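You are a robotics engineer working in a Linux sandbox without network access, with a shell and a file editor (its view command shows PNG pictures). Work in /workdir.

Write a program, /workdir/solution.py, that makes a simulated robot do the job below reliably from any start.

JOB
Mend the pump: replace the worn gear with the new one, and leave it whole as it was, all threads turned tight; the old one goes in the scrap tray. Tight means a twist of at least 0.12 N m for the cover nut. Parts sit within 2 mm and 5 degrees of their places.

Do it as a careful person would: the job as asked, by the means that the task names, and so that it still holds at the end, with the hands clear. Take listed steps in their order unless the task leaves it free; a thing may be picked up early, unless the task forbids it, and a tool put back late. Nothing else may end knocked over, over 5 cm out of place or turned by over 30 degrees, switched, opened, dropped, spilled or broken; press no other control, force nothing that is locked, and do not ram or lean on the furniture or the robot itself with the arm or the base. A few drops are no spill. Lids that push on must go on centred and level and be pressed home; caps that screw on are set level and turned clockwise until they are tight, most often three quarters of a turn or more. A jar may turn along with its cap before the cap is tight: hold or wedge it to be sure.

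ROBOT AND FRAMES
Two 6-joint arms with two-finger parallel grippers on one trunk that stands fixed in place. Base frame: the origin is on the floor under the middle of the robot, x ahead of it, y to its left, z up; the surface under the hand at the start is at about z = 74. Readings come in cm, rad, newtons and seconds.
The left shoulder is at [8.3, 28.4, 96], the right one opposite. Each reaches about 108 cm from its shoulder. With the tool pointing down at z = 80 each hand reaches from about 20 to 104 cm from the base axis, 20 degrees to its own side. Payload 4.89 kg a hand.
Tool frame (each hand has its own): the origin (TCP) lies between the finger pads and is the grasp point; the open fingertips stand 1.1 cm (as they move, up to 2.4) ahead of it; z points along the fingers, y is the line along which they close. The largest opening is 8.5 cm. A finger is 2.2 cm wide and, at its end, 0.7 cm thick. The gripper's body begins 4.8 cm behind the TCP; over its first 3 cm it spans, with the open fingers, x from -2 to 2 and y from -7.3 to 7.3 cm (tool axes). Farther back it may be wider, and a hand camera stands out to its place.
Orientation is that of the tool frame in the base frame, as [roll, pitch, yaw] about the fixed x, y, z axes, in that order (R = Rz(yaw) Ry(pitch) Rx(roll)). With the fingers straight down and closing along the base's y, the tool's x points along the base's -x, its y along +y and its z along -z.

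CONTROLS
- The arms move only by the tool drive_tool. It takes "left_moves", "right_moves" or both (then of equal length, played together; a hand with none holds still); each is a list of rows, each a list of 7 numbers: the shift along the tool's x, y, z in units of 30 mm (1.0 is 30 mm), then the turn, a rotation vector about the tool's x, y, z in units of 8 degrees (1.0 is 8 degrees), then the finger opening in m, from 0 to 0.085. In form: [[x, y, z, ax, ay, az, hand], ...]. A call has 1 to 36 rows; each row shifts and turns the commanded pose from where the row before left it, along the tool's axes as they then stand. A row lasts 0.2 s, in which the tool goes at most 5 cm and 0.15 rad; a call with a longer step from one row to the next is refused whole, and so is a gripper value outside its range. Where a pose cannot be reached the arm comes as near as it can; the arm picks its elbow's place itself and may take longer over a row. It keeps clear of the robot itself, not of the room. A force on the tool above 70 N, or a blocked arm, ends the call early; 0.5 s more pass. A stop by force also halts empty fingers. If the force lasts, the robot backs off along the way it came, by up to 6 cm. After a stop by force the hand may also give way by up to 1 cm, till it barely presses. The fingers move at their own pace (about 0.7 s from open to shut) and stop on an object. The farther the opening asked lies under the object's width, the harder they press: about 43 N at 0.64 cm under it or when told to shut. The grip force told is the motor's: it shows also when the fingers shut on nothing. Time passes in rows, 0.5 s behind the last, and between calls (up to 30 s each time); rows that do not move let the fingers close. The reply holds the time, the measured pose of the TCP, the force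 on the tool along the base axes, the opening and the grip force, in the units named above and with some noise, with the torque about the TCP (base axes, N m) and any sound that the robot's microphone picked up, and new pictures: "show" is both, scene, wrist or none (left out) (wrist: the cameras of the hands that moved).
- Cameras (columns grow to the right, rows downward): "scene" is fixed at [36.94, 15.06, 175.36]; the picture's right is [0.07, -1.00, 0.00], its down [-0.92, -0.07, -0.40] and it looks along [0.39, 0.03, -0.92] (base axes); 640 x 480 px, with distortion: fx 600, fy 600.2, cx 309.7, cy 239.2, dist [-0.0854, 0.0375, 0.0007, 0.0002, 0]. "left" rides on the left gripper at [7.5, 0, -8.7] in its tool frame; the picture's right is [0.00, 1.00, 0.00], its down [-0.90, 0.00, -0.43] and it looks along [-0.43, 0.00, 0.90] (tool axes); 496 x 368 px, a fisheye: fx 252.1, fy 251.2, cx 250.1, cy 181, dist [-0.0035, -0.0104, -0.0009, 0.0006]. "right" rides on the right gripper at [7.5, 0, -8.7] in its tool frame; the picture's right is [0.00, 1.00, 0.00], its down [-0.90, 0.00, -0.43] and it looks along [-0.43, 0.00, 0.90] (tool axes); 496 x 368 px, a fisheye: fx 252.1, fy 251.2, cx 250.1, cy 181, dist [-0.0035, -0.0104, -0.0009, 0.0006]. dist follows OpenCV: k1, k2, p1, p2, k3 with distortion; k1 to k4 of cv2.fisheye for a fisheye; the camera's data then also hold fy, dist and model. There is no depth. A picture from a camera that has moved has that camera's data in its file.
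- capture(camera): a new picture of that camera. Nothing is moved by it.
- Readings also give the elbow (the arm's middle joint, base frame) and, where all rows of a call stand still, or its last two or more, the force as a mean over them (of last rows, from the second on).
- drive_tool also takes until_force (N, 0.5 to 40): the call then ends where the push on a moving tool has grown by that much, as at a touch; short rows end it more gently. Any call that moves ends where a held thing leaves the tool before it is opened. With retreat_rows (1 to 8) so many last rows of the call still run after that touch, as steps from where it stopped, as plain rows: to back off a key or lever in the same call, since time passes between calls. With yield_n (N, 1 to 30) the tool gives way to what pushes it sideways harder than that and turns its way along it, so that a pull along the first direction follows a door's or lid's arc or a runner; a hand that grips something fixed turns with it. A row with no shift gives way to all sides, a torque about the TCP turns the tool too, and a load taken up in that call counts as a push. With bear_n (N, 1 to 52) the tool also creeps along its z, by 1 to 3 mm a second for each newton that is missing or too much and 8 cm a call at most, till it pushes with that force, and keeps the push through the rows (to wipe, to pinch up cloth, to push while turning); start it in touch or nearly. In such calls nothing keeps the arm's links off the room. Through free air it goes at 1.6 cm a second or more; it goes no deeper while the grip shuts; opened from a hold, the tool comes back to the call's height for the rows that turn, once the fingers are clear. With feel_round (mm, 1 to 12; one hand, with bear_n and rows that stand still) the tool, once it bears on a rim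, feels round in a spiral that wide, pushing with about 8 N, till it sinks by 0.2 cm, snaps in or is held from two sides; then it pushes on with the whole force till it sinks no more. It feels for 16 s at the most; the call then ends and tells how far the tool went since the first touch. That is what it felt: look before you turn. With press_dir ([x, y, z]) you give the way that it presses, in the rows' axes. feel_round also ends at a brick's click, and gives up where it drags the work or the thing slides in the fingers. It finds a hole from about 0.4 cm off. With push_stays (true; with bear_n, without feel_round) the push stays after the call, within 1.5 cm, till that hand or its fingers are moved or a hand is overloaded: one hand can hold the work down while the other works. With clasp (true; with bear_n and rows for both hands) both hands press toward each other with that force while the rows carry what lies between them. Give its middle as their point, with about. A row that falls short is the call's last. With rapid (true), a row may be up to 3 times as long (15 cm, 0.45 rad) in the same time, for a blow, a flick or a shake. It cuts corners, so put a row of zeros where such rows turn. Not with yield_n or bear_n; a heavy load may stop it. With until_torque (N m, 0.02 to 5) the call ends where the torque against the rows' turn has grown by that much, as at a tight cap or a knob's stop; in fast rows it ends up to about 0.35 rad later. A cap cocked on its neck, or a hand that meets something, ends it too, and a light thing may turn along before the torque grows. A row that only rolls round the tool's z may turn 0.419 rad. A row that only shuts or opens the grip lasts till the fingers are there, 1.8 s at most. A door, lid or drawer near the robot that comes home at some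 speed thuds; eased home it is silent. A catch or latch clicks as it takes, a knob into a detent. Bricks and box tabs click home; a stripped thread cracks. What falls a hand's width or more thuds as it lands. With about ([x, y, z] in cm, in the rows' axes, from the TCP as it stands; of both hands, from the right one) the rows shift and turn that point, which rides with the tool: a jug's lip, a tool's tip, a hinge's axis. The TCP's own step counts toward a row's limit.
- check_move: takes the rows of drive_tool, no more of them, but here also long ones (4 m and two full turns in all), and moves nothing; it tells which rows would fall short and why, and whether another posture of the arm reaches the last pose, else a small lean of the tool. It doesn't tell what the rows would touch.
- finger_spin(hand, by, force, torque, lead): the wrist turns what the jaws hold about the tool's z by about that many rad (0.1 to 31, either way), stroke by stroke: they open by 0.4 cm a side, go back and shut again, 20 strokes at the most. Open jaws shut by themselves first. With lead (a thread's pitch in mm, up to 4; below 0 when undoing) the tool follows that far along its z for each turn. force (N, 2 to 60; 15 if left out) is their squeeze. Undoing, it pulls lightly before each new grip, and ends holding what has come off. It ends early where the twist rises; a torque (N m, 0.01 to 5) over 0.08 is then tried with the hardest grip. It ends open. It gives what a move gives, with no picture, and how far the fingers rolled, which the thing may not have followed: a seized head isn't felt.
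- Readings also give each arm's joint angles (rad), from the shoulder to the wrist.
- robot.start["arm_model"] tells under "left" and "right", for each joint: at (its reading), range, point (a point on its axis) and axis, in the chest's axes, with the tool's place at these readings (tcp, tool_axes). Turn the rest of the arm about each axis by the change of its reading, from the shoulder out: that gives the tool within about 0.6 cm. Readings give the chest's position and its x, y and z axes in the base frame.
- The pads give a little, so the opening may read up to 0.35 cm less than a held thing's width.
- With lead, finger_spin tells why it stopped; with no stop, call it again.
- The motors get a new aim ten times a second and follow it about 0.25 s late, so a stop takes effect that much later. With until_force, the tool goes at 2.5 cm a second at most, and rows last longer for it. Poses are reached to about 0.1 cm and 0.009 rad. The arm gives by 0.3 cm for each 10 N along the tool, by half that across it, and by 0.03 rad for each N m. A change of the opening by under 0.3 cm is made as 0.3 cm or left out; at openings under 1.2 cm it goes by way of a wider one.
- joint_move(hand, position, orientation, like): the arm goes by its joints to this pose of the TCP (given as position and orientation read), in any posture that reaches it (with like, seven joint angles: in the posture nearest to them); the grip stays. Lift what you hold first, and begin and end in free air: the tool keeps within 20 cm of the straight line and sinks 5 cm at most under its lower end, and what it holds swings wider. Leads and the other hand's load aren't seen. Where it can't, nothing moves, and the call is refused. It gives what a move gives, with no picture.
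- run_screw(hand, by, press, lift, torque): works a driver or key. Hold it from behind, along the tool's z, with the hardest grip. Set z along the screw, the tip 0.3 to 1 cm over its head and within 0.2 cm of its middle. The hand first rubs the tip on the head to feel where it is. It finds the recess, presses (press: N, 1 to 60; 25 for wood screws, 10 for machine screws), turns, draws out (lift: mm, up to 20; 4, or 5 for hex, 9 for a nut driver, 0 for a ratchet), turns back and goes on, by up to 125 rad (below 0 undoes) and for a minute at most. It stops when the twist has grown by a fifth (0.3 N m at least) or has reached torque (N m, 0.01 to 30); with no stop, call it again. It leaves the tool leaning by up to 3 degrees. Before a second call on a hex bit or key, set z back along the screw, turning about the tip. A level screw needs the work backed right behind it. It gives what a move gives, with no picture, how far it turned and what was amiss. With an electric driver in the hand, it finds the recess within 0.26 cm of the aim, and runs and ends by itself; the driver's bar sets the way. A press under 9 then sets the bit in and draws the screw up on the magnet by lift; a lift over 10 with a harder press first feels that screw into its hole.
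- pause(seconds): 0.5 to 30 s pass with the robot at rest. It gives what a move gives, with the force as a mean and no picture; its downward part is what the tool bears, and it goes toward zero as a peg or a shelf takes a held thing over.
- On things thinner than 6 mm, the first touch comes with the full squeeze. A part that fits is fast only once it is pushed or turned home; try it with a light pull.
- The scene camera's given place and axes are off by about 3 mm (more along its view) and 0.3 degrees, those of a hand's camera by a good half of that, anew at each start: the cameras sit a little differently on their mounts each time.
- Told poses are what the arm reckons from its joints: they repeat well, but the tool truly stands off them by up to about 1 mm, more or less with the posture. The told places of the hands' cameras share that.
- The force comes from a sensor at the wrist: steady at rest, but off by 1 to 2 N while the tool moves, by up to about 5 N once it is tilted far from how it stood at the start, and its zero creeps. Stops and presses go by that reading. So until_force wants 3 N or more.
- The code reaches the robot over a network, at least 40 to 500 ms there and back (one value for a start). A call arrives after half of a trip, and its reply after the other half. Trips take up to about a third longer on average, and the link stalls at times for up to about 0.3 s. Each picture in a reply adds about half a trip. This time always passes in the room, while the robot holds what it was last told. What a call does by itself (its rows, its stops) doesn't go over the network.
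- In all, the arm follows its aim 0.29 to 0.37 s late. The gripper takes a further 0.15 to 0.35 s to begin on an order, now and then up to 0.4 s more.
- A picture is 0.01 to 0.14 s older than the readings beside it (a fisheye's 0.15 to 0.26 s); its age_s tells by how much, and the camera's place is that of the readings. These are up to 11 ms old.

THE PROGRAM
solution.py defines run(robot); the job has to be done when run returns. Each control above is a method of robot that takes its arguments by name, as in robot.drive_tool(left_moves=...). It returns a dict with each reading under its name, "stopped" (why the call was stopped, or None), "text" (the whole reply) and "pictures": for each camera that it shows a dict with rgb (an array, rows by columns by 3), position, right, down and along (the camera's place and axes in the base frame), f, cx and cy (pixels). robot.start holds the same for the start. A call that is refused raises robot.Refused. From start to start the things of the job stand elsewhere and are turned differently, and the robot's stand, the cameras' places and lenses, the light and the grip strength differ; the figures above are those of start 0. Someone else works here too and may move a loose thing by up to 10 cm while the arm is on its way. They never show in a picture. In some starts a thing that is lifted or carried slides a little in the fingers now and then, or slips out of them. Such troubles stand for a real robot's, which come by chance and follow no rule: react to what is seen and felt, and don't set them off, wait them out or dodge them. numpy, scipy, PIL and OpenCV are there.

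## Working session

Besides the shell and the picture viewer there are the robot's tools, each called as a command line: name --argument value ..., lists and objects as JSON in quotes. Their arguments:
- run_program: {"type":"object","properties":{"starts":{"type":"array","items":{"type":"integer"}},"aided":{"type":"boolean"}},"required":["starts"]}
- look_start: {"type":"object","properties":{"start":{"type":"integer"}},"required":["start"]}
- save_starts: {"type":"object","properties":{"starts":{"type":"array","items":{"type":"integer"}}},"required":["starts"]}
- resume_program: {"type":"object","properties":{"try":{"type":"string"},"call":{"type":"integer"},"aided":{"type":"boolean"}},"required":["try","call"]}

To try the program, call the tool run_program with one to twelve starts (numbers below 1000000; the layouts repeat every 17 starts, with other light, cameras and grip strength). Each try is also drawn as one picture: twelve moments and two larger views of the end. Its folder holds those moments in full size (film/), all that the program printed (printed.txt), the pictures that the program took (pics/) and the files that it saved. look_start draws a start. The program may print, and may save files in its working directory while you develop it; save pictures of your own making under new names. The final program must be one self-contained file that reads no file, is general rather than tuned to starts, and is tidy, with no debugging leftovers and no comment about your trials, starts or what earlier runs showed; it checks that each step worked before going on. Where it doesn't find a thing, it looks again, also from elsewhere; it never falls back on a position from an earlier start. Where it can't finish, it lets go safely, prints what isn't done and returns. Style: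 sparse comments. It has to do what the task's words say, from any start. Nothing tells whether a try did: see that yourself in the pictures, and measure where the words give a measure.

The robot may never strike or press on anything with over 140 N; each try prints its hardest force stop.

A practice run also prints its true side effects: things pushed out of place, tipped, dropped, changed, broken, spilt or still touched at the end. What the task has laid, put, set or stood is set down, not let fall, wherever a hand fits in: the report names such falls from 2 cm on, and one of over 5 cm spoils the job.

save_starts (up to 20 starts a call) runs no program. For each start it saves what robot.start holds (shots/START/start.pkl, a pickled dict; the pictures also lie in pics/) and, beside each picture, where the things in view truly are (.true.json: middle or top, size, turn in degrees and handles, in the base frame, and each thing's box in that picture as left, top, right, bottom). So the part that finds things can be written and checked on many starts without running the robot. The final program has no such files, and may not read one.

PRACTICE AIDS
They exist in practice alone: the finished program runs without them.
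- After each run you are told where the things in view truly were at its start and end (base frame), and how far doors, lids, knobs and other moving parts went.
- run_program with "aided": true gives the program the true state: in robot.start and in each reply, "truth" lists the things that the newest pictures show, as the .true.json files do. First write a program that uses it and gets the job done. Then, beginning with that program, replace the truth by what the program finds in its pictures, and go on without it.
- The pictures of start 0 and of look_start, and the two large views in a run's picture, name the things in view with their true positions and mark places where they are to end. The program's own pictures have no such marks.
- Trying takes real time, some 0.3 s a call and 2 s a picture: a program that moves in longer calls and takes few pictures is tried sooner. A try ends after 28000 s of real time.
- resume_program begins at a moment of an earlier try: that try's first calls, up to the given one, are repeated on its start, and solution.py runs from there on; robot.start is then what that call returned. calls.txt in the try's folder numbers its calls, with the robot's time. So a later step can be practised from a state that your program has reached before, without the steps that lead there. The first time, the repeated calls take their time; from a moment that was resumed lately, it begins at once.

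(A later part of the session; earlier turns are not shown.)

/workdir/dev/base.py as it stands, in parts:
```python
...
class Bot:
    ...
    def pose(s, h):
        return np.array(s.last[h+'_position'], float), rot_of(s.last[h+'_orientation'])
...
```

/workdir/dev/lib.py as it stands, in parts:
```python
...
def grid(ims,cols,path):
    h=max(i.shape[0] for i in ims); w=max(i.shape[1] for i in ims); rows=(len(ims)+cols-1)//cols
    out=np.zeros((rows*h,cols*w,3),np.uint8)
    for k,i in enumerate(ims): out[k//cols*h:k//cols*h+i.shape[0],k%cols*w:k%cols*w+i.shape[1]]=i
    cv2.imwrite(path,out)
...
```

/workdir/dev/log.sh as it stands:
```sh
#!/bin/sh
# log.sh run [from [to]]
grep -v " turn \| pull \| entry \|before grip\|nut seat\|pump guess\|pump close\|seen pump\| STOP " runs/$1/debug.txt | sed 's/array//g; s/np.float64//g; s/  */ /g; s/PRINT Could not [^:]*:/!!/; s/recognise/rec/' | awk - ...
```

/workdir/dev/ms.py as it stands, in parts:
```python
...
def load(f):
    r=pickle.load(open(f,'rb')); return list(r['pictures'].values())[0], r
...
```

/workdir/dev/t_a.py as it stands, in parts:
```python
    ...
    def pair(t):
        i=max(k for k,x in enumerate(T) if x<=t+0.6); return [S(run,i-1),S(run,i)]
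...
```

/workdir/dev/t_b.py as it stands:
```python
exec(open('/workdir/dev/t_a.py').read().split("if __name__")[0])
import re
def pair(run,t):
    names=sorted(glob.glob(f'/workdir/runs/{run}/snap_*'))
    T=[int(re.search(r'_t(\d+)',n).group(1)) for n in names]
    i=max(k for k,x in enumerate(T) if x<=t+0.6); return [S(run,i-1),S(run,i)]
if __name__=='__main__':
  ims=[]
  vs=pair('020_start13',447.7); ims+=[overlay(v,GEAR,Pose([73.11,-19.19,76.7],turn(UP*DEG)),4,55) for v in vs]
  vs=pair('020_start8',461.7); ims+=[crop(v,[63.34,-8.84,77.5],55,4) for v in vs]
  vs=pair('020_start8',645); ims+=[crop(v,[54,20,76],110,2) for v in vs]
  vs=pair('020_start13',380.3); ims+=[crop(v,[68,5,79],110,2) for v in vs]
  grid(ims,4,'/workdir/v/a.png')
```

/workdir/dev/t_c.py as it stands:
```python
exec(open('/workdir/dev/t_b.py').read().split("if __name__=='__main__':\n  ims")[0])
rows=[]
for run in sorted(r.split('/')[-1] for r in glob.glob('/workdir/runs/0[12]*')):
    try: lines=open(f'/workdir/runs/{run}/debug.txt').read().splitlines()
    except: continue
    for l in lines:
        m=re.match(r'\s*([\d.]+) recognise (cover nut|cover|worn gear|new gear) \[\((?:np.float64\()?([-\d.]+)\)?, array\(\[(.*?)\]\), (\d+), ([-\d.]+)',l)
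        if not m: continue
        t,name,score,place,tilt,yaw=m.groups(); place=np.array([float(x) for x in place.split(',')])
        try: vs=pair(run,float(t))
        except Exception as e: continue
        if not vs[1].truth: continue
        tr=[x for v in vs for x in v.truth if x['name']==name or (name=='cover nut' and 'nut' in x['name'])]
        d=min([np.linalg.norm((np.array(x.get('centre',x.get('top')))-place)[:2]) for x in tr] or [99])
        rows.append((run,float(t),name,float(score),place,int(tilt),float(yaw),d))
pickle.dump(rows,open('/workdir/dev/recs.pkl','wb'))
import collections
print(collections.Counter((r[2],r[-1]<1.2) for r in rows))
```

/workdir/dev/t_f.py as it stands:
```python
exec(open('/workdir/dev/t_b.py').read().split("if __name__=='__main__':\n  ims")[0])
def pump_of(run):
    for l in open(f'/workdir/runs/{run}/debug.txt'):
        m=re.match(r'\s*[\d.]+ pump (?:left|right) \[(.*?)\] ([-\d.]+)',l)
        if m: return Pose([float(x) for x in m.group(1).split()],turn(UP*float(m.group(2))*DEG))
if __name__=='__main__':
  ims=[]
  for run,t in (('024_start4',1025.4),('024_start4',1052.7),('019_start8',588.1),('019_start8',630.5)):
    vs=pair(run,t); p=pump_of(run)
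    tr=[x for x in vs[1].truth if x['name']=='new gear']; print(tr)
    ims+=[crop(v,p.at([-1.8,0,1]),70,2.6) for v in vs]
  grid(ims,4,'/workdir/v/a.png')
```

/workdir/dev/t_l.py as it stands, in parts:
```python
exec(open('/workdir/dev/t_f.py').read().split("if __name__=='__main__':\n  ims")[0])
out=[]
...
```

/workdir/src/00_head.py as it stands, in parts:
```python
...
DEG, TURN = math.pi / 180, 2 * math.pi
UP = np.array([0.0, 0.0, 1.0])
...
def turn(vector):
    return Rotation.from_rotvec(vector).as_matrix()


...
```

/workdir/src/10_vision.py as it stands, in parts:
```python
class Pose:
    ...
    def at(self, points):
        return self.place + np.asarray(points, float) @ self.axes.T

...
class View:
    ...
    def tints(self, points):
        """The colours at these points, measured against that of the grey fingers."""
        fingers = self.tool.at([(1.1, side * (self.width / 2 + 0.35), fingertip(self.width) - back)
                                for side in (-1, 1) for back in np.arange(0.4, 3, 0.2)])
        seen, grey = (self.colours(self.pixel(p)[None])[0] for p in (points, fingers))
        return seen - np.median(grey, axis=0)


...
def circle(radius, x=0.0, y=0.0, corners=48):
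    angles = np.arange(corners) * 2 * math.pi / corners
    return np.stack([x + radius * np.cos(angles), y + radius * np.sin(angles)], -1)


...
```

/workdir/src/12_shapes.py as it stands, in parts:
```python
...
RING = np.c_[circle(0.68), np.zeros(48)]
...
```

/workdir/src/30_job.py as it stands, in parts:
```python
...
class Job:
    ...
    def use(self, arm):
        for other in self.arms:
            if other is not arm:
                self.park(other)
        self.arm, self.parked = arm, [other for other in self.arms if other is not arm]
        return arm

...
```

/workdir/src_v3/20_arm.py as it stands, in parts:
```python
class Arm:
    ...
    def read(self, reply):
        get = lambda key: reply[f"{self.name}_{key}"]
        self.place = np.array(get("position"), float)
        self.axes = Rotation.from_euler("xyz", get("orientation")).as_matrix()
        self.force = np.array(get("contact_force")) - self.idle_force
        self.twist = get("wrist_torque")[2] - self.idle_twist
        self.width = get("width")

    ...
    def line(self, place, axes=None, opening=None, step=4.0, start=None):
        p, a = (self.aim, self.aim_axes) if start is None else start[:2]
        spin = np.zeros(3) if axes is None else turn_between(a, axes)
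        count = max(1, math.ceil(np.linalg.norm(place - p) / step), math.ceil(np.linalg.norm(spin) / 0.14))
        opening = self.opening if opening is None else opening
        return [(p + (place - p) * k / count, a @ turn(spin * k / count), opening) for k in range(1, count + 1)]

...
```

run_program --starts '[13,4,3,7,16,1]' --aided true

```text
start 13: the program ran to its end; ended at 2750 s after 871 calls; force stops 0; side effects: none; picture: runs/029_start13/film.png
truly, at the start (base frame, cm): long drive gear middle [73.5, 6.8, 80.1], turned -90.0 degrees; new gear middle [63.4, 3.0, 77.1], turned 149.0 degrees; pump cover middle [73.5, 5.0, 81.2], turned -90.0 degrees; cover nut middle [73.5, 11.4, 81.7], turned -90.0 degrees; cover nut middle [73.5, -1.4, 81.7], turned -90.0 degrees; worn gear middle [73.5, 3.2, 79.1], turned -72.0 degrees; scrap tray top [73.5, -28.5, 74.4], turned -90.0 degrees; scrap tray middle [73.5, -28.5, 75.5], turned -90.0 degrees; steel parts tray middle [74.0, 31.5, 74.7], turned -90.0 degrees; wooden gear block middle [73.5, -14.0, 75.1], turned -90.0 degrees
truly, at the end (base frame, cm): long drive gear middle [73.5, 6.8, 80.1], turned -90.0 degrees; new gear middle [56.9, 2.4, 76.1], turned 102.0 degrees; pump cover middle [62.5, 4.1, 76.3], turned -69.0 degrees; cover nut middle [58.4, 12.0, 74.5], turned -5.0 degrees; cover nut middle [60.1, -0.1, 74.5], turned 150.0 degrees; worn gear middle [73.5, 3.2, 79.1], turned -72.0 degrees; scrap tray top [73.5, -28.5, 74.4], turned -90.0 degrees; steel parts tray middle [74.0, 31.5, 74.7], turned -90.0 degrees; leaflet middle [104.3, -3.0, 87.3], turned -97.0 degrees
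Could not take off the first nut yet: the cover nut slipped out of the fingers.
Could not take off the second nut yet: the cover nut slipped out of the fingers.
Could not take off the cover yet: the cover slipped out of the fingers.
Could not take off the cover yet: the cover is not in sight.
Could not take off the cover yet: the cover is not in sight.
Could not take off the cover yet: the cover is not in sight.
Could not take off the cover yet: the cover is not in sight.
Could not take off the cover yet: the cover is not in sight.
Could not take off the cover yet: the cover is not in sight.

start 4: the program ran to its end; ended at 1975 s after 776 calls; force stops 0; side effects: none; picture: runs/029_start4/film.png
truly, at the start (base frame, cm): long drive gear middle [88.5, -8.2, 80.1], turned -90.0 degrees; new gear middle [75.7, -10.3, 77.1], turned 150.0 degrees; pump cover middle [88.5, -10.0, 81.2], turned -90.0 degrees; cover nut middle [88.5, -3.6, 81.7], turned -90.0 degrees; cover nut middle [88.5, -16.4, 81.7], turned -90.0 degrees; worn gear middle [88.5, -11.8, 79.1], turned -72.0 degrees; scrap tray top [88.5, -43.5, 74.4], turned -90.0 degrees; scrap tray middle [88.5, -43.5, 75.5], turned -90.0 degrees; wooden gear block middle [88.5, -29.0, 75.1], turned -90.0 degrees
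truly, at the end (base frame, cm): long drive gear middle [88.5, -8.2, 80.1], turned -91.0 degrees; new gear middle [88.5, -11.8, 79.1], turned 145.0 degrees; pump cover middle [88.5, -10.0, 81.2], turned -90.0 degrees; cover nut middle [88.5, -3.6, 81.7], turned 76.0 degrees; cover nut middle [88.5, -16.4, 81.7], turned 137.0 degrees; worn gear middle [88.4, -43.3, 77.5], turned -54.0 degrees; scrap tray top [88.4, -43.2, 74.4], turned -90.0 degrees
Could not take off the first nut yet: the cover nut slipped out of the fingers.
Could not take off the second nut yet: the cover nut slipped out of the fingers.
Could not take off the cover yet: the cover slipped out of the fingers.
Could not put the worn gear in the scrap tray yet: the worn gear slipped out of the fingers.
Could not put the worn gear in the scrap tray yet: the worn gear has moved.
Could not fit the new gear yet: the new gear slipped out of the fingers.
Could not fit the new gear yet: something is in the way at the new gear.
Could not fit the new gear yet: the new gear slipped out of the fingers.
Could not fit the cover yet: the cover slipped out of the fingers.
Could not fit the cover yet: the cover slipped out of the fingers.
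Could not tighten the first nut yet: the cover nut slipped out of the fingers.
Could not tighten the second nut yet: the cover nut slipped out of the fingers.
Could not tighten the second nut yet: the cover nut has moved.
The pump is mended.

start 3: the program ran to its end; ended at 2800 s after 1335 calls; force stops 0; side effects: pump idler worn is still touched; pump idler worn was dropped, not set down; picture: runs/029_start3/film.png
truly, at the start (base frame, cm): long drive gear middle [58.5, 21.8, 80.1], turned -90.0 degrees; new gear middle [43.5, 18.0, 77.1], turned 42.0 degrees; pump cover middle [58.5, 20.0, 81.2], turned -90.0 degrees; cover nut middle [58.5, 26.4, 81.7], turned -90.0 degrees; cover nut middle [58.5, 13.6, 81.7], turned -90.0 degrees; worn gear middle [58.5, 18.2, 79.1], turned -72.0 degrees; scrap tray top [58.5, -13.5, 74.4], turned -90.0 degrees; steel parts tray middle [59.0, 46.5, 74.7], turned -90.0 degrees; scrap tray middle [58.5, -13.5, 75.5], turned -90.0 degrees; wooden gear block middle [58.5, 1.0, 75.1], turned -90.0 degrees
truly, at the end (base frame, cm): new gear middle [43.5, 18.0, 77.1], turned 41.0 degrees; pump cover middle [43.3, 27.5, 75.6], turned -79.0 degrees; cover nut middle [43.0, 6.1, 74.5], turned 114.0 degrees; worn gear middle [18.0, -11.5, 73.5], turned 180.0 degrees; scrap tray top [58.5, -13.5, 74.4], turned -90.0 degrees; wooden gear block middle [58.5, 0.8, 75.1], turned -90.0 degrees; scrap tray middle [58.5, -13.5, 75.5], turned -90.0 degrees
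Could not take off the first nut yet: the cover nut slipped out of the fingers.
Could not take off the second nut yet: the cover nut slipped out of the fingers.
Could not take off the cover yet: the cover slipped out of the fingers.
Could not put the worn gear in the scrap tray yet: the worn gear slipped out of the fingers.
Could not put the worn gear in the scrap tray yet: something is in the way at the worn gear.
Could not put the worn gear in the scrap tray yet: something is in the way at the worn gear.
Could not put the worn gear in the scrap tray yet: something is in the way at the worn gear.
Could not put the worn gear in the scrap tray yet: something is in the way at the worn gear.
Could not put the worn gear in the scrap tray yet: no hand can get at the worn gear.
Could not put the worn gear in the scrap tray yet: something is in the way at the worn gear.
Could not put the worn gear in the scrap tray yet: something is in the way at the worn gear.
Could not put the worn gear in the scrap tray yet: something is in the way at the worn gear.
Could not put the worn gear in the scrap tray yet: something is in the way at the worn gear.
Could not put the worn gear in the scrap tray yet: no hand can get at the worn gear.
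Could not put the worn gear in the scrap tray yet: something is in the way at the worn gear.
Could not put the worn gear in the scrap tray yet: something is in the way at the worn gear.

start 7: the program ran to its end; ended at 2773 s after 1303 calls; force stops 0; side effects: pump idler worn was dropped, not set down; picture: runs/029_start7/film.png
truly, at the start (base frame, cm): long drive gear middle [78.5, -18.2, 80.1], turned -90.0 degrees; new gear middle [89.8, -11.4, 77.1], turned 52.0 degrees; pump cover middle [78.5, -20.0, 81.2], turned -90.0 degrees; cover nut middle [78.5, -13.6, 81.7], turned -90.0 degrees; cover nut middle [78.5, -26.4, 81.7], turned -90.0 degrees; worn gear middle [78.5, -21.8, 79.1], turned -72.0 degrees; scrap tray top [78.5, -53.5, 74.4], turned -90.0 degrees; scrap tray middle [78.5, -53.5, 75.5], turned -90.0 degrees; wooden gear block middle [78.5, -39.0, 75.1], turned -90.0 degrees; steel parts tray middle [79.0, 6.5, 74.7], turned -90.0 degrees
truly, at the end (base frame, cm): long drive gear middle [78.5, -18.2, 80.1], turned -89.0 degrees; new gear middle [89.8, -11.4, 77.1], turned 52.0 degrees; pump cover middle [64.3, -19.3, 75.0], turned -152.0 degrees; cover nut middle [70.7, -13.7, 74.5], turned 50.0 degrees; cover nut middle [60.3, -34.6, 74.8], turned 35.0 degrees; worn gear middle [78.8, -57.1, 76.9], turned -105.0 degrees; scrap tray top [78.5, -53.4, 74.4], turned -90.0 degrees; wooden gear block middle [78.5, -39.1, 75.1], turned -90.0 degrees; scrap tray middle [78.5, -53.4, 75.5], turned -90.0 degrees; leaflet middle [112.6, -22.9, 87.3], turned -96.0 degrees
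Could not take off the first nut yet: the cover nut slipped out of the fingers.
Could not take off the first nut yet: no hand can get at the cover nut.
Could not take off the second nut yet: the cover nut slipped out of the fingers.
Could not take off the cover yet: the cover slipped out of the fingers.
Could not put the worn gear in the scrap tray yet: the worn gear slipped out of the fingers.
Could not put the worn gear in the scrap tray yet: the worn gear is not in sight.
Could not put the worn gear in the scrap tray yet: something is in the way at the worn gear.
Could not put the worn gear in the scrap tray yet: something is in the way at the worn gear.
Could not put the worn gear in the scrap tray yet: something is in the way at the worn gear.
Could not put the worn gear in the scrap tray yet: something is in the way at the worn gear.
Could not put the worn gear in the scrap tray yet: no hand can get at the worn gear.
Could not put the worn gear in the scrap tray yet: something is in the way at the worn gear.
Could not put the worn gear in the scrap tray yet: something is in the way at the worn gear.
Could not put the worn gear in the scrap tray yet: something is in the way at the worn gear.
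Could not put the worn gear in the scrap tray yet: something is in the way at the worn gear.
Could not put the worn gear in the scrap tray yet: no hand can get at the worn gear.

start 16: the program ran to its end; ended at 2747 s after 1171 calls; force stops 0; side effects: pump nut on the floor; picture: runs/029_start16/film.png
truly, at the start (base frame, cm): long drive gear middle [83.5, 1.8, 80.1], turned -90.0 degrees; new gear middle [95.2, 13.8, 76.2], turned -29.0 degrees; pump cover middle [83.5, 0.0, 81.2], turned -90.0 degrees; cover nut middle [83.5, 6.4, 81.7], turned -90.0 degrees; cover nut middle [83.5, -6.4, 81.7], turned -90.0 degrees; worn gear middle [83.5, -1.8, 79.1], turned -72.0 degrees; scrap tray top [83.5, -33.5, 74.4], turned -90.0 degrees; wooden gear block middle [83.5, -19.0, 75.1], turned -90.0 degrees; scrap tray middle [83.5, -33.5, 75.5], turned -90.0 degrees
truly, at the end (base frame, cm): long drive gear middle [83.5, 1.8, 80.1], turned -84.0 degrees; new gear middle [83.5, -1.8, 79.1], turned -151.0 degrees; pump cover middle [83.5, 0.1, 81.2], turned -90.0 degrees; cover nut middle [69.9, -11.1, 74.5], turned 162.0 degrees; worn gear middle [83.7, -33.5, 77.5], turned -180.0 degrees; scrap tray top [83.5, -33.5, 74.4], turned -90.0 degrees; steel parts tray middle [84.0, 26.5, 74.7], turned -90.0 degrees
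Could not take off the first nut yet: the cover nut slipped out of the fingers.
Could not take off the second nut yet: the cover nut slipped out of the fingers.
Could not take off the cover yet: the cover slipped out of the fingers.
Could not put the worn gear in the scrap tray yet: the worn gear slipped out of the fingers.
Could not fit the new gear yet: the new gear slipped out of the fingers.
Could not fit the new gear yet: the new gear slipped out of the fingers.
Could not fit the new gear yet: the new gear slipped out of the fingers.
Could not fit the new gear yet: the new gear has moved.
Could not fit the cover yet: the cover slipped out of the fingers.
Could not fit the cover yet: the cover slipped out of the fingers.
Could not fit the cover yet: the cover slipped out of the fingers.
Could not tighten the first nut yet: the cover nut is not in sight.
Could not tighten the first nut yet: the cover nut is not in sight.
Could not tighten the first nut yet: the cover nut is not in sight.
Could not tighten the first nut yet: the cover nut is not in sight.
Could not tighten the first nut yet: the cover nut is not in sight.
Could not tighten the first nut yet: the cover nut is not in sight.

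start 1: the program ran to its end; ended at 2713 s after 1191 calls; force stops 0; side effects: none; picture: runs/029_start1/film.png
truly, at the start (base frame, cm): long drive gear middle [68.5, 31.8, 80.1], turned -90.0 degrees; new gear middle [80.9, 22.2, 77.1], turned 35.0 degrees; pump cover middle [68.5, 30.0, 81.2], turned -90.0 degrees; cover nut middle [68.5, 36.4, 81.7], turned -90.0 degrees; cover nut middle [68.5, 23.6, 81.7], turned -90.0 degrees; worn gear middle [68.5, 28.2, 79.1], turned -72.0 degrees; scrap tray top [68.5, -3.5, 74.4], turned -90.0 degrees; steel parts tray middle [69.0, 56.5, 74.7], turned -90.0 degrees; scrap tray middle [68.5, -3.5, 75.5], turned -90.0 degrees; wooden gear block middle [68.5, 11.0, 75.1], turned -90.0 degrees
truly, at the end (base frame, cm): long drive gear middle [68.5, 31.8, 80.1], turned -90.0 degrees; new gear middle [68.5, 28.2, 79.1], turned -108.0 degrees; pump cover middle [68.5, 30.0, 81.2], turned 90.0 degrees; cover nut middle [68.5, 36.4, 81.7], turned 19.0 degrees; cover nut middle [68.5, 23.6, 81.7], turned 18.0 degrees; worn gear middle [68.4, -3.5, 77.5], turned -179.0 degrees; scrap tray top [68.5, -3.5, 74.4], turned -90.0 degrees; wooden gear block middle [68.5, 7.9, 75.1], turned -80.0 degrees; scrap tray middle [68.5, -3.5, 75.5], turned -90.0 degrees; leaflet middle [98.9, 24.5, 87.3], turned -92.0 degrees; steel parts tray middle [69.0, 56.5, 74.7], turned -90.0 degrees
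Could not take off the first nut yet: the cover nut slipped out of the fingers.
Could not take off the first nut yet: the fingers missed the cover nut.
Could not take off the first nut yet: the fingers missed the cover nut.
Could not take off the first nut yet: the fingers missed the cover nut.
Could not take off the second nut yet: the cover nut slipped out of the fingers.
Could not take off the cover yet: the cover slipped out of the fingers.
Could not put the worn gear in the scrap tray yet: the worn gear slipped out of the fingers.
Could not fit the new gear yet: the new gear slipped out of the fingers.
Could not fit the new gear yet: the new gear has moved.
Could not fit the new gear yet: the new gear has moved.
Could not fit the new gear yet: the new gear slipped out of the fingers.
Could not fit the new gear yet: something is in the way at the new gear.
Could not fit the new gear yet: something is in the way at the new gear.
Could not fit the new gear yet: something is in the way at the new gear.
Could not fit the new gear yet: something is in the way at the new gear.
Could not fit the new gear yet: no hand can get at the new gear.
Could not fit the new gear yet: something is in the way at the new gear.
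Could not fit the new gear yet: something is in the way at the new gear.
Could not fit the new gear yet: the new gear does not sit home.
Could not fit the cover yet: the cover slipped out of the fingers.
Could not fit the cover yet: the cover slipped out of the fingers.
Could not tighten the first nut yet: the cover nut slipped out of the fingers.
Could not tighten the second nut yet: the cover nut slipped out of the fingers.
```

```bash
cd /workdir; echo 13; dev/log.sh 029_start13 | grep -A28 "DROP cover \[" | head -34; echo 3; dev/log.sh 029_start3 | grep -A26 "DROP worn" | head -30;
```

```text
13
 313.4 DROP cover [-0.3 0.3 5.1] -> [((-1.0, 11.0, -4.0), 29), ((-5.2, 13.4, -5.8), 0), ((6.9, 15.2, -5.8), 0)]
 313.4 SLIP cover [73.21 4.75 85.42] [-0.25 0.32 5.13]
 313.4 !! the cover slipped out of the fingers.
 316.5 STEP take off the cover
 321.5 on seat cover 0.23 [ 0.21 -0.28 2.17] -0.5
 321.5 rec cover [(0.27, ([73.42, 5.32, 84.3 ]), 168, -90.5)]
 357.9 pump leads [(([74.1, 1.7, 82.2]), 0.33), (([64.2, 0.3, 75.3]), 0.29), (([73.8, 7.2, 82.2]), 0.29), (([66.5, 12.2, 77.2]), 0.2)]
 363.3 on seat cover 0.27 [-0.23 -0.26 3.03] -0.5
 363.3 rec cover [(0.28, ([73.9 , 1.71, 82.29]), 180, -75.0)]
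 395.7 rec cover [(0.33, ([64.63, 1.28, 77.62]), 170, -51.2)]
 414.7 leads [(([73.6, 18.2]), 0.95), (([98.6, 2.8]), 0.93), (([73.8, -8.4]), 0.88), (([99.8, 15.6]), 0.79)]
 424.6 rec cover [((0.25), ([73.55, 18.42, 75.98]), 180, -179.9)]
 439.3 rec cover [((0.23), ([97.65, 5.13, 76.03]), 180, -101.6)]
 449.9 leads [(([72.9, 18.2]), 0.95), (([98.5, 2.8]), 0.93), (([73.5, -8.4]), 0.87), (([99.7, 15.4]), 0.79)]
 459.7 rec cover [((0.22), ([74.23, -8.33, 75.56]), 30, -0.0)]
 476.4 rec cover [((0.19), ([98.89, 11.29, 76.04]), 180, -84.4)]
 488.0 leads [(([73.5, 22.6]), 0.96), (([64.1, 14.6]), 0.8), (([ 74.9, -13.4]), 0.77), (([33.7, -7.4]), 0.73)]
 497.7 rec cover [((0.23), ([74.15, 18.52, 74.08]), 0, 2.9)]
 505.1 rec cover [((0.23), ([63.06, 12.86, 77.05]), 153, -64.6)]
 524.0 leads [(([ 73.5, -20. ]), 1.08), (([ 75.1, -20. ]), 1.07), (([ 74.1, -14.2]), 0.99), (([ 94.1, -15.4]), 0.87)]
 547.0 mount right [ 0.12 0.28 -0.3 -0. -0. 0. ] [73.38 5.03 80.28] 0.7349609136581421
 553.0 rec cover [((0.32), ([ 73.39, -20.09, 76.03]), 180, 179.7)]
 559.9 rec cover [((0.31), ([ 73.31, -20.23, 74.12]), 0, 0.4)]
 574.8 leads [(([74.7, 18.6]), 0.96), (([67.1, 28.8]), 0.95), (([84.5, 30.4]), 0.95), (([75.1, 18.6]), 0.93)]
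 584.8 rec cover [((0.24), ([67.39, 29.43, 76.03]), 180, -95.9)]
 592.8 rec cover [((0.22), ([84.83, 33.82, 76.03]), 180, -92.7)]
 592.8 !! the cover is not in sight.
 598.2 STEP take off the cover
 606.2 on seat cover 0.16 [-0.18 -0.24 0.95] -0.2
3
 429.0 DROP worn gear [-7.9 -0.1 7.7] -> [((-28.4, 32.0, -4.2), 90), ((-30.4, 35.7, -4.2), 90)]
 429.0 SLIP worn gear [58.6 12.14 87.94] [-7.85 -0.09 7.68]
 429.0 !! the worn gear slipped out of the fingers.
 431.8 STEP put the worn gear in the scrap tray
 436.7 rec worn gear [(0.05, ([58.91, 8.84, 83.79]), 101, -51.5)]
 473.4 pump leads []
 482.0 leads [(([ 52.1, -18.6]), 0.86), (([52.9, -0.3]), 0.84), (([ 65. , -18.6]), 0.84), (([64. , -0.5]), 0.84)]
 491.4 rec worn gear [((0.16), ([ 51.6 , -17.17, 76.97]), 123, -120.6)]
 499.1 rec worn gear [((0.29), ([52.39, 0.61, 76.12]), 90, 179.7)]
 505.0 tray [ 58.54 -13.46]
 511.0 rec worn gear [((0.29), ([52.41, 0.56, 76.04]), 90, 179.7)]
 525.1 gripped worn gear 3.04 [0.02 0.09 0.82] [ 0.2 -0.6 1.1] lean 0 pitch 90
 527.3 !! something is in the way at the worn gear.
 530.1 STEP put the worn gear in the scrap tray
 534.7 rec worn gear [((0.27), ([52.42, 1.43, 76.04]), 90, -0.1)]
 544.6 leads [(([53.2, 2.3]), 0.89), (([52.6, -0.7]), 0.89), (([63.7, 2.5]), 0.89), (([63.9, -0.7]), 0.86)]
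 553.5 rec worn gear [((0.26), ([52.38, 0.54, 76.06]), 90, 179.3)]
 560.1 rec worn gear [((0.22), ([64.69, 1.39, 76.1 ]), 90, -0.2)]
 572.1 pump leads [(([59. , 9.8, 82.8]), 0.16)]
 577.9 rec worn gear [((0.15), ([55.55, 4.98, 76.12]), 90, -90.2)]
 596.3 leads [(([63.7, 2.9]), 0.75), (([63.9, -0.4]), 0.75), (([53., -0.]), 0.73), (([63.1, -8.3]), 0.72)]
 606.3 rec worn gear [((0.24), ([64.69, 0.62, 76.1 ]), 90, 179.9)]
 612.9 rec worn gear [((0.23), ([64.23, -9.98, 76.61]), 90, -0.3)]
 624.8 leads [(([51.8, 4.2]), 0.83), (([63.3, 2.7]), 0.74), (([51.2, -7. ]), 0.73), (([52.7, -0.2]), 0.73)]
 634.2 rec worn gear [((0.26), ([52.41, 0.57, 76.13]), 90, 179.6)]
 641.0 rec worn gear [((0.17), ([54.08, -6.92, 76.11]), 90, -68.5)]
 650.6 leads [(([52.3, -1.3]), 0.89), (([53.1, 2.3]), 0.87), (([63.8, 2.4]), 0.86), (([ 51.8, -18.6]), 0.86)]
```

```bash
cd /workdir && echo 7; dev/log.sh 029_start7 | grep -A44 "DROP worn" | cut -c1-120 | head -48; echo 16; dev/log.sh 029_start16 | grep  "DROP cover nut\|rec cover nut\|lay cover nut" | head -8; dev/log.sh 029_start16 | grep DROP | cut -c1-200
```

```text
7
 430.5 DROP worn gear [-28.1 -0.1 7.7] -> [((-37.1, -0.4, -3.3), 72)]
 430.5 SLIP worn gear [ 78.55 -48.13 87.93] [-28.14 -0.11 7.72]
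 430.5 !! the worn gear slipped out of the fingers.
 433.2 STEP put the worn gear in the scrap tray
 438.3 rec worn gear [((0.18), ([ 82.35, -52.73, 76.54]), 90, -180.0)]
 448.8 leads [(([ 78.2, -58.8]), 0.96), (([ 72.2, -58.6]), 0.92), (([ 83.7, -37.6]), 0.85), (([ 73.2, -37.6]), 0.85)]
 457.8 rec worn gear [((0.23), ([ 78.83, -57.19, 76.94]), 123, -121.1)]
 464.7 rec worn gear [((0.17), ([ 71.49, -56.99, 76.96]), 123, -122.7)]
 478.6 pump leads [(([ 79.1, -30.1, 82.8]), 0.18)]
 484.4 rec worn gear [((0.14), ([ 75.79, -34.99, 76.19]), 90, -89.5)]
 501.6 leads [(([ 72. , -47.5]), 0.76), (([ 83.8, -36.8]), 0.74), (([ 73.2, -37. ]), 0.73), (([ 82.1, -48.1]), 0.73)]
 510.5 rec worn gear [((0.19), ([ 74.17, -42.9 , 76.09]), 90, 89.8)]
 519.3 rec worn gear [((0.24), ([ 84.68, -39.41, 76.01]), 90, 180.0)]
 530.2 leads [(([ 78.8, -53.9]), 0.81), (([ 71.8, -35.7]), 0.8), (([ 72.3, -10.9]), 0.78), (([ 83.3, -37.3]), 0.73)]
 542.1 rec worn gear [((0.25), ([ 78.84, -57.75, 76.98]), 123, -120.4)]
 550.9 rec worn gear [((0.25), ([ 72.38, -39.48, 76.1 ]), 90, 179.9)]
 560.7 leads [(([ 77.9, -58.6]), 0.94), (([ 83.6, -37.6]), 0.88), (([ 72.3, -41.3]), 0.86), (([ 71.8, -58.7]), 0.86)]
 569.8 rec worn gear [((0.25), ([ 72.37, -39.4 , 76.1 ]), 90, 179.8)]
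 576.9 rec worn gear [((0.2), ([ 80.1 , -55.96, 76.45]), 90, -0.9)]
 592.0 leads [(([71.5, 15.5]), 0.48), (([85.4, 15.3]), 0.43), (([71.8, -2.4]), 0.43), (([41.4, 4.8]), 0.4)]
 600.3 rec worn gear []
 621.8 mount left [ 0.2 -0.11 0.15 0. -0. -0. ] [ 78.48 -20.06 80.22] 0.7496284246444702
 628.4 rec worn gear []
 628.4 !! the worn gear is not in sight.
 632.8 STEP put the worn gear in the scrap tray
 647.7 rec worn gear [((0.16), ([ 74.72, -43.13, 76.51]), 90, 90.0)]
 670.4 leads [(([ 78.2, -58.8]), 0.96), (([ 72.2, -58.6]), 0.91), (([ 73.3, -37.6]), 0.86), (([ 83.8, -37.5]), 0.84)]
 681.7 rec worn gear [((0.39), ([ 78.76, -56.68, 76.86]), 71, -105.2)]
 696.2 tray [ 78.5 -53.44]
 701.5 rec worn gear [((0.22), ([ 79. , -56.67, 76.5 ]), 90, 0.3)]
 711.7 leads [(([ 78. , -58.8]), 0.99), (([ 72.2, -58.9]), 0.86), (([ 72.4, -41.8]), 0.81), (([ 60.7, -88.3]), 0.77)]
 720.3 rec worn gear [((0.25), ([ 78.93, -56.61, 76.48]), 90, 8.0)]
 727.2 rec worn gear [((0.15), ([ 71.33, -57.16, 76.58]), 123, -129.1)]
 742.9 pump leads [(([ 79.1, -30.2, 82.8]), 0.18)]
 748.7 rec worn gear [((0.16), ([ 75.84, -35.01, 76.2 ]), 90, -89.9)]
 766.6 leads [(([ 71.9, -47.3]), 0.75), (([ 82.1, -48.3]), 0.74), (([ 83.8, -37. ]), 0.73), (([ 73.2, -40. ]), 0.73)]
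 775.3 rec worn gear [((0.19), ([ 74.25, -42.9 , 76.09]), 90, 89.9)]
 782.3 rec worn gear [((0.19), ([ 84.21, -50.01, 76.49]), 90, -0.9)]
 793.8 leads [(([ 78.9, -53.9]), 0.82), (([ 71.8, -35.7]), 0.81), (([ 83.3, -37.3]), 0.71), (([ 71.3, -47. ]), 0.69)]
 803.7 rec worn gear [((0.23), ([ 78.93, -56.56, 76.45]), 90, 7.3)]
 811.8 rec worn gear [((0.27), ([ 72.43, -39.43, 76.06]), 90, 179.7)]
 826.1 gripped worn gear 3.04 [ 0.08 -0.03 0.76] [-1.4 0.3 0.8] lean 0 pitch 90
 828.1 !! something is in the way at the worn gear.
 830.8 STEP put the worn gear in the scrap tray
 835.7 rec worn gear [((0.28), ([ 72.34, -39.42, 76.02]), 90, -179.6)]
16
 141.0 lay cover nut 0 [68.49 6.95 74.05] -120 0 0.1
 146.0 DROP cover nut [6.6 5.2 5.6] -> [((-6.3, -0.0, 1.5), 0), ((6.2, 4.7, -4.5), 0)]
 155.2 rec cover nut [(0.51, ([78.84, 5.99, 75.83]), 0, 49.2)]
 170.5 lay cover nut 0 [68.49 5.45 74.05] 0 0 0.2
 302.9 lay cover nut 0 [69.99 -8.05 74.05] -135 0 0.1
 307.1 DROP cover nut [-6.2 -0. 3.5] -> [((-6.3, -0.0, 2.4), 0), ((5.6, 15.0, -5.7), 0)]
 317.9 rec cover nut [(0.62, ([83.57, -6.35, 82.7 ]), 0, 26.8)]
 333.9 lay cover nut 0 [ 69.99 -11.05 74.05] 15 0 0.2
 146.0 DROP cover nut [6.6 5.2 5.6] -> [((-6.3, -0.0, 1.5), 0), ((6.2, 4.7, -4.5), 0)]
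 307.1 DROP cover nut [-6.2 -0. 3.5] -> [((-6.3, -0.0, 2.4), 0), ((5.6, 15.0, -5.7), 0)]
 367.0 DROP cover [-0.5 3.3 5.1] -> [((-11.1, 13.6, -5.7), 0), ((-3.9, 18.9, -5.2), 180), ((5.6, 15.0, -5.7), 0)]
 517.9 DROP worn gear [-4.8 -0.1 7.8] -> [((-1.4, -0.1, 0.9), 43)]
 837.8 DROP new gear [-2.8 1.2 7.7] -> [((-1.3, -0.2, 0.9), 42)]
 894.3 DROP new gear [2.2 4.3 7.6] -> [((5.4, 19.9, -3.5), 44)]
1280.7 DROP cover [2.7 4.4 5.3] -> [((-11.1, 13.6, -5.7), 0), ((0.5, 33.7, -79.3), 90), ((4.9, 17.6, -5.2), 180)]
1470.8 DROP cover [1. 0.9 5.4] -> [((-11.1, 13.6, -5.7), 0), ((0.5, 33.7, -79.3), 90), ((5.4, 24.9, -5.2), 180)]
```

```bash
cd /workdir && dev/log.sh 029_start1 | grep -a "DROP new\|rec new\|gripped new\|drag\|insert new\|on seat new\|!!" | awk '$1>700 && $1<2100' | cut -c1-110 | head -70
```

```text
 704.3 rec new gear [((0.49), ([80.84, 22.2 , 76.85]), 0, -0.5)]
 711.7 gripped new gear 1.41 [ 0.01 0.03 -0.05] [ 0. -0.4 0.2] lean 0 pitch 0
 718.0 DROP new gear [-4. -4.6 7.7] -> [((-3.6, -16.1, -4.1), 90)]
 718.0 !! the new gear slipped out of the fingers.
 724.8 rec new gear [(0.23, ([71.72, 27.33, 80.53]), 106, -161.2)]
 764.5 on seat new gear 0.07 [-0.24 -0.22 3.88] 20.5
 764.5 rec new gear [(0.27, ([64.83, 30.14, 80.82]), 77, 101.2)]
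 796.9 !! the new gear has moved.
 803.9 rec new gear [(0.23, ([66.75, 30.4 , 81.68]), 99, 9.3)]
 845.1 on seat new gear 0.06 [-0. -0.23 3.58] 19.9
 845.1 rec new gear [(0.25, ([64.89, 30.57, 81.02]), 101, 113.4)]
 877.4 rec new gear [(0.2, ([71.95, 27.91, 80.28]), 46, 106.5)]
 919.9 rec new gear [((0.49), ([84.93, 26.28, 76.01]), 90, -88.0)]
 929.8 rec new gear [((0.59), ([84.98, 26.42, 76.17]), 90, -87.3)]
 938.7 !! the new gear has moved.
 950.6 rec new gear [((0.51), ([84.98, 26.34, 76.01]), 90, -87.4)]
 965.8 gripped new gear 4.16 [0.01 0.01 0.03] [ 0.5 -0. 0.3] lean 0 pitch 90
 972.7 DROP new gear [-8.7 -5.9 7.3] -> [((-13.7, -10.8, -3.9), 124)]
 972.7 !! the new gear slipped out of the fingers.
 979.2 rec new gear [((0.39), ([79.19, 16.45, 76.55]), 123, 40.9)]
 990.0 rec new gear [((0.4), ([79.3 , 16.62, 76.83]), 127, 39.7)]
1008.7 gripped new gear 3.04 [-0.14 -0.09 2.25] [ 0.6 -0.1 -0.3] lean 3 pitch 125
1010.7 !! something is in the way at the new gear.
1022.6 rec new gear [((0.43), ([75.78, 16.06, 76.91]), 125, 126.9)]
1038.7 gripped new gear 2.96 [ 0.03 -0.12 1.93] [0.5 0.1 0.9] lean 2 pitch 125
1040.7 !! something is in the way at the new gear.
1052.0 rec new gear [((0.42), ([75.02, 15.04, 76.56]), 124, 151.8)]
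1066.7 gripped new gear 5.61 [0.04 0.03 0.64] [ 0.1 -0. 1.5] lean 2 pitch 125
1068.7 !! something is in the way at the new gear.
1080.5 rec new gear [((0.44), ([75.05, 15.08, 76.36]), 123, 98.2)]
1101.6 rec new gear [((0.17), ([54.28, 24.28, 76.11]), 90, -19.5)]
1109.5 rec new gear [((0.21), ([90.86, 4.39, 76.15]), 90, 79.1)]
1126.7 on seat new gear 0.07 [-0.15 -0.07 2.99] 11.6
1126.7 rec new gear [(0.25, ([64.88, 30.28, 80.8 ]), 105, 106.6)]
1156.1 on seat new gear 0.04 [-0.16 -0.24 2.68] 14.8
1156.1 rec new gear [(0.25, ([64.9 , 30.03, 80.82]), 89, 167.1)]
1202.2 rec new gear [((0.15), ([51.14, 40.11, 76.11]), 90, -100.8)]
1209.4 rec new gear [((0.17), ([76.18, 49.49, 76.12]), 90, -0.2)]
1228.7 rec new gear [(0.17, ([62.51, 36.95, 77.99]), 104, 35.0)]
1243.5 rec new gear [((0.18), ([74.24, 46.09, 76.57]), 123, -30.3)]
1264.5 rec new gear [((0.13), ([50.21, 21.6 , 76.6 ]), 43, 62.4)]
1270.8 rec new gear [((0.21), ([65.73, 20.23, 75.89]), 97, -20.8)]
1299.6 rec new gear [((0.18), ([90.19, 42.38, 76.54]), 43, 116.7)]
1307.7 rec new gear [((0.13), ([47.83, 42.31, 76.75]), 0, 6.4)]
1318.8 gripped new gear 3.0 [0.06 0.11 2.41] [ 1.2 -0.7 1.4] lean 3 pitch 125
1320.8 !! something is in the way at the new gear.
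1333.8 rec new gear [((0.47), ([74.98, 15.14, 76.61]), 124, 154.3)]
1349.8 drag new gear True [ 0.07 -0.04 -0.31] [ 0.97 -0.26 0. ] 0
1354.0 dragged [ 4.01 -1.1 -0.72] [0.4 1.9 4.5]
1355.0 !! no hand can get at the new gear.
1366.6 rec new gear [((0.35), ([81.2 , 13.55, 76.48]), 123, 31.4)]
1385.5 rec new gear [((0.3), ([81.23, 13.69, 76.62]), 123, 38.8)]
1393.0 rec new gear []
1411.5 on seat new gear 0.05 [0.23 0.25 3.95] 7.2
1411.5 rec new gear [(0.22, ([71.81, 31.96, 82.6 ]), 60, -84.7)]
1445.3 on seat new gear 0.05 [-0.19 -0.22 2.66] 16.4
1445.3 rec new gear [(0.23, ([64.91, 30.02, 80.91]), 74, 107.9)]
1493.6 rec new gear [((0.13), ([49.48, 38.64, 76.55]), 123, -101.5)]
1501.1 rec new gear [((0.18), ([73.66, 46.13, 76.53]), 43, 25.7)]
1522.1 rec new gear [(0.17, ([63.76, 35.06, 78.31]), 90, 9.7)]
1539.2 rec new gear [(0.2, ([62.44, 22.96, 78.12]), 106, -135.8)]
1565.6 rec new gear [((0.36), ([80.99, 13.94, 76.53]), 123, 28.0)]
1573.0 rec new gear [((0.13), ([53.28, 23.7 , 76.63]), 123, -130.2)]
1594.4 rec new gear [((0.16), ([90.4 , 42.95, 76.56]), 123, 59.2)]
1603.1 rec new gear [((0.14), ([47.85, 42.16, 76.73]), 0, 6.5)]
1615.2 gripped new gear 3.0 [ 0.12 -0.06 2.32] [ 0.3 -0.6 1.1] lean 2 pitch 125
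1617.2 !! something is in the way at the new gear.
1629.3 rec new gear [((0.45), ([83.39, 10.41, 76.51]), 123, -31.4)]
1640.3 gripped new gear 3.0 [0.09 0. 2.41] [-0.4 0.1 1.2] lean 2 pitch 125
1642.3 !! something is in the way at the new gear.
```

```bash
cd /workdir && python3 dev/t_c.py && cat > dev/t_m.py <<'EOF'
exec(open('/workdir/dev/t_f.py').read().split("if __name__=='__main__':\n  ims")[0])
rows=[r for r in pickle.load(open('/workdir/dev/recs.pkl','rb')) if 'gear' in r[2]]
import matplotlib; matplotlib.use('Agg'); import matplotlib.pyplot as plt
fig,ax=plt.subplots(1,2,figsize=(14,7)); seen=[]
for run,t,name,score,place,tilt,yaw,d in rows:
    if any(run==a and np.linalg.norm(place-b)<1.0 for a,b in seen) or score<.2 or 1.2<d<4: continue
    seen.append((run,place)); pose=Pose(place,turn(UP*yaw*DEG)@turn([0,tilt*DEG,0]))
    c={('worn gear',True):'brown',('new gear',True):'b',('worn gear',False):'orange',('new gear',False):'c'}[name,bool(d<1.2)]
    ts=np.array([np.median(v.tints(pose.at(RING)),0) for v in pair(run,t)])
    ax[0].plot(ts[:,0]-ts[:,1],ts[:,1]-ts[:,2],'.-',c=c,lw=.4); ax[1].plot(ts[:,0]-ts[:,2],ts[:,1],'.-',c=c,lw=.4)
ax[0].set(xlabel='R-G',ylabel='G-B'); ax[1].set(xlabel='R-B',ylabel='G'); [a.grid() for a in ax]; plt.tight_layout(); plt.savefig('/workdir/v/a.png',dpi=85)
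EOF
python3 dev/t_m.py
```

```text
Counter({('worn gear', np.False_): 264, ('cover', False): 252, ('new gear', np.False_): 111, ('cover nut', np.True_): 101, ('new gear', np.True_): 90, ('worn gear', np.True_): 86, ('cover nut', np.False_): 42})Traceback (most recent call last):
  File "/workdir/dev/t_m.py", line 3, in <module>
    import matplotlib; matplotlib.use('Agg'); import matplotlib.pyplot as plt
    ^^^^^^^^^^^^^^^^^
ModuleNotFoundError: No module named 'matplotlib'
```

```bash
cd /workdir && cat > dev/t_m.py <<'EOF'
exec(open('/workdir/dev/t_f.py').read().split("if __name__=='__main__':\n  ims")[0])
rows=[r for r in pickle.load(open('/workdir/dev/recs.pkl','rb')) if 'gear' in r[2]]
im=np.full((600,1200,3),255,np.uint8); seen=[]
P=[lambda t:(int(100+700*(t[0]-t[1])),int(480-900*(t[1]-t[2]))),lambda t:(int(700+500*(t[0]-t[2])),int(300-220*t[1]))]
for g in np.arange(-.1,.71,.1):
    x,y=P[0]([2*g,g,0]); cv2.line(im,(x,0),(x,599),(220,)*3); cv2.line(im,(0,y),(599,y),(220,)*3); cv2.putText(im,f'{g:.1f}',(x,595),0,.4,0); cv2.putText(im,f'{g:.1f}',(0,y),0,.4,0)
for g in np.arange(-1.2,1.3,.2):
    x,y=P[1]([g,g,0]); cv2.line(im,(620,y),(1199,y),(220,)*3); cv2.putText(im,f'{g:.1f}',(620,y),0,.4,0)
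    if x>620: cv2.line(im,(x,0),(x,599),(220,)*3); cv2.putText(im,f'{g:.1f}',(x,595),0,.4,0)
for run,t,name,score,place,tilt,yaw,d in rows:
    if any(run==a and np.linalg.norm(place-b)<1.0 for a,b in seen) or score<.2 or 1.2<d<4: continue
    seen.append((run,place)); pose=Pose(place,turn(UP*yaw*DEG)@turn([0,tilt*DEG,0]))
    c={('worn gear',True):(0,0,200),('new gear',True):(255,0,0),('worn gear',False):(0,180,255),('new gear',False):(0,200,0)}[name,bool(d<1.2)]
    ts=np.array([np.median(v.tints(pose.at(RING)),0) for v in pair(run,t)])
    for p in P:
        cv2.line(im,p(ts[0]),p(ts[1]),c,1,cv2.LINE_AA); [cv2.circle(im,p(x),3,c,-1) for x in ts]
cv2.putText(im,'x R-G, y G-B',(200,20),0,.6,0); cv2.putText(im,'x R-B, y G',(800,20),0,.6,0); cv2.imwrite('/workdir/v/a.png',im)
EOF
python3 dev/t_m.py; grep -h "before grip" runs/029_*/debug.txt | awk '{printf "%.2f\n", $4/($5+1e-9)}' | sort -n | awk '{a[int($1*10+100)]++} END {for (k=95;k<125;k++) if (a[k]) printf "%.1f:%d ", (k-100)/10, a[k]; print ""}'
```

```text
-0.2:1 0.2:1 0.3:3 0.4:7 0.5:5 0.6:9 0.7:13 0.8:15 0.9:22 1.0:17 1.1:8 1.2:3 1.3:1 
```

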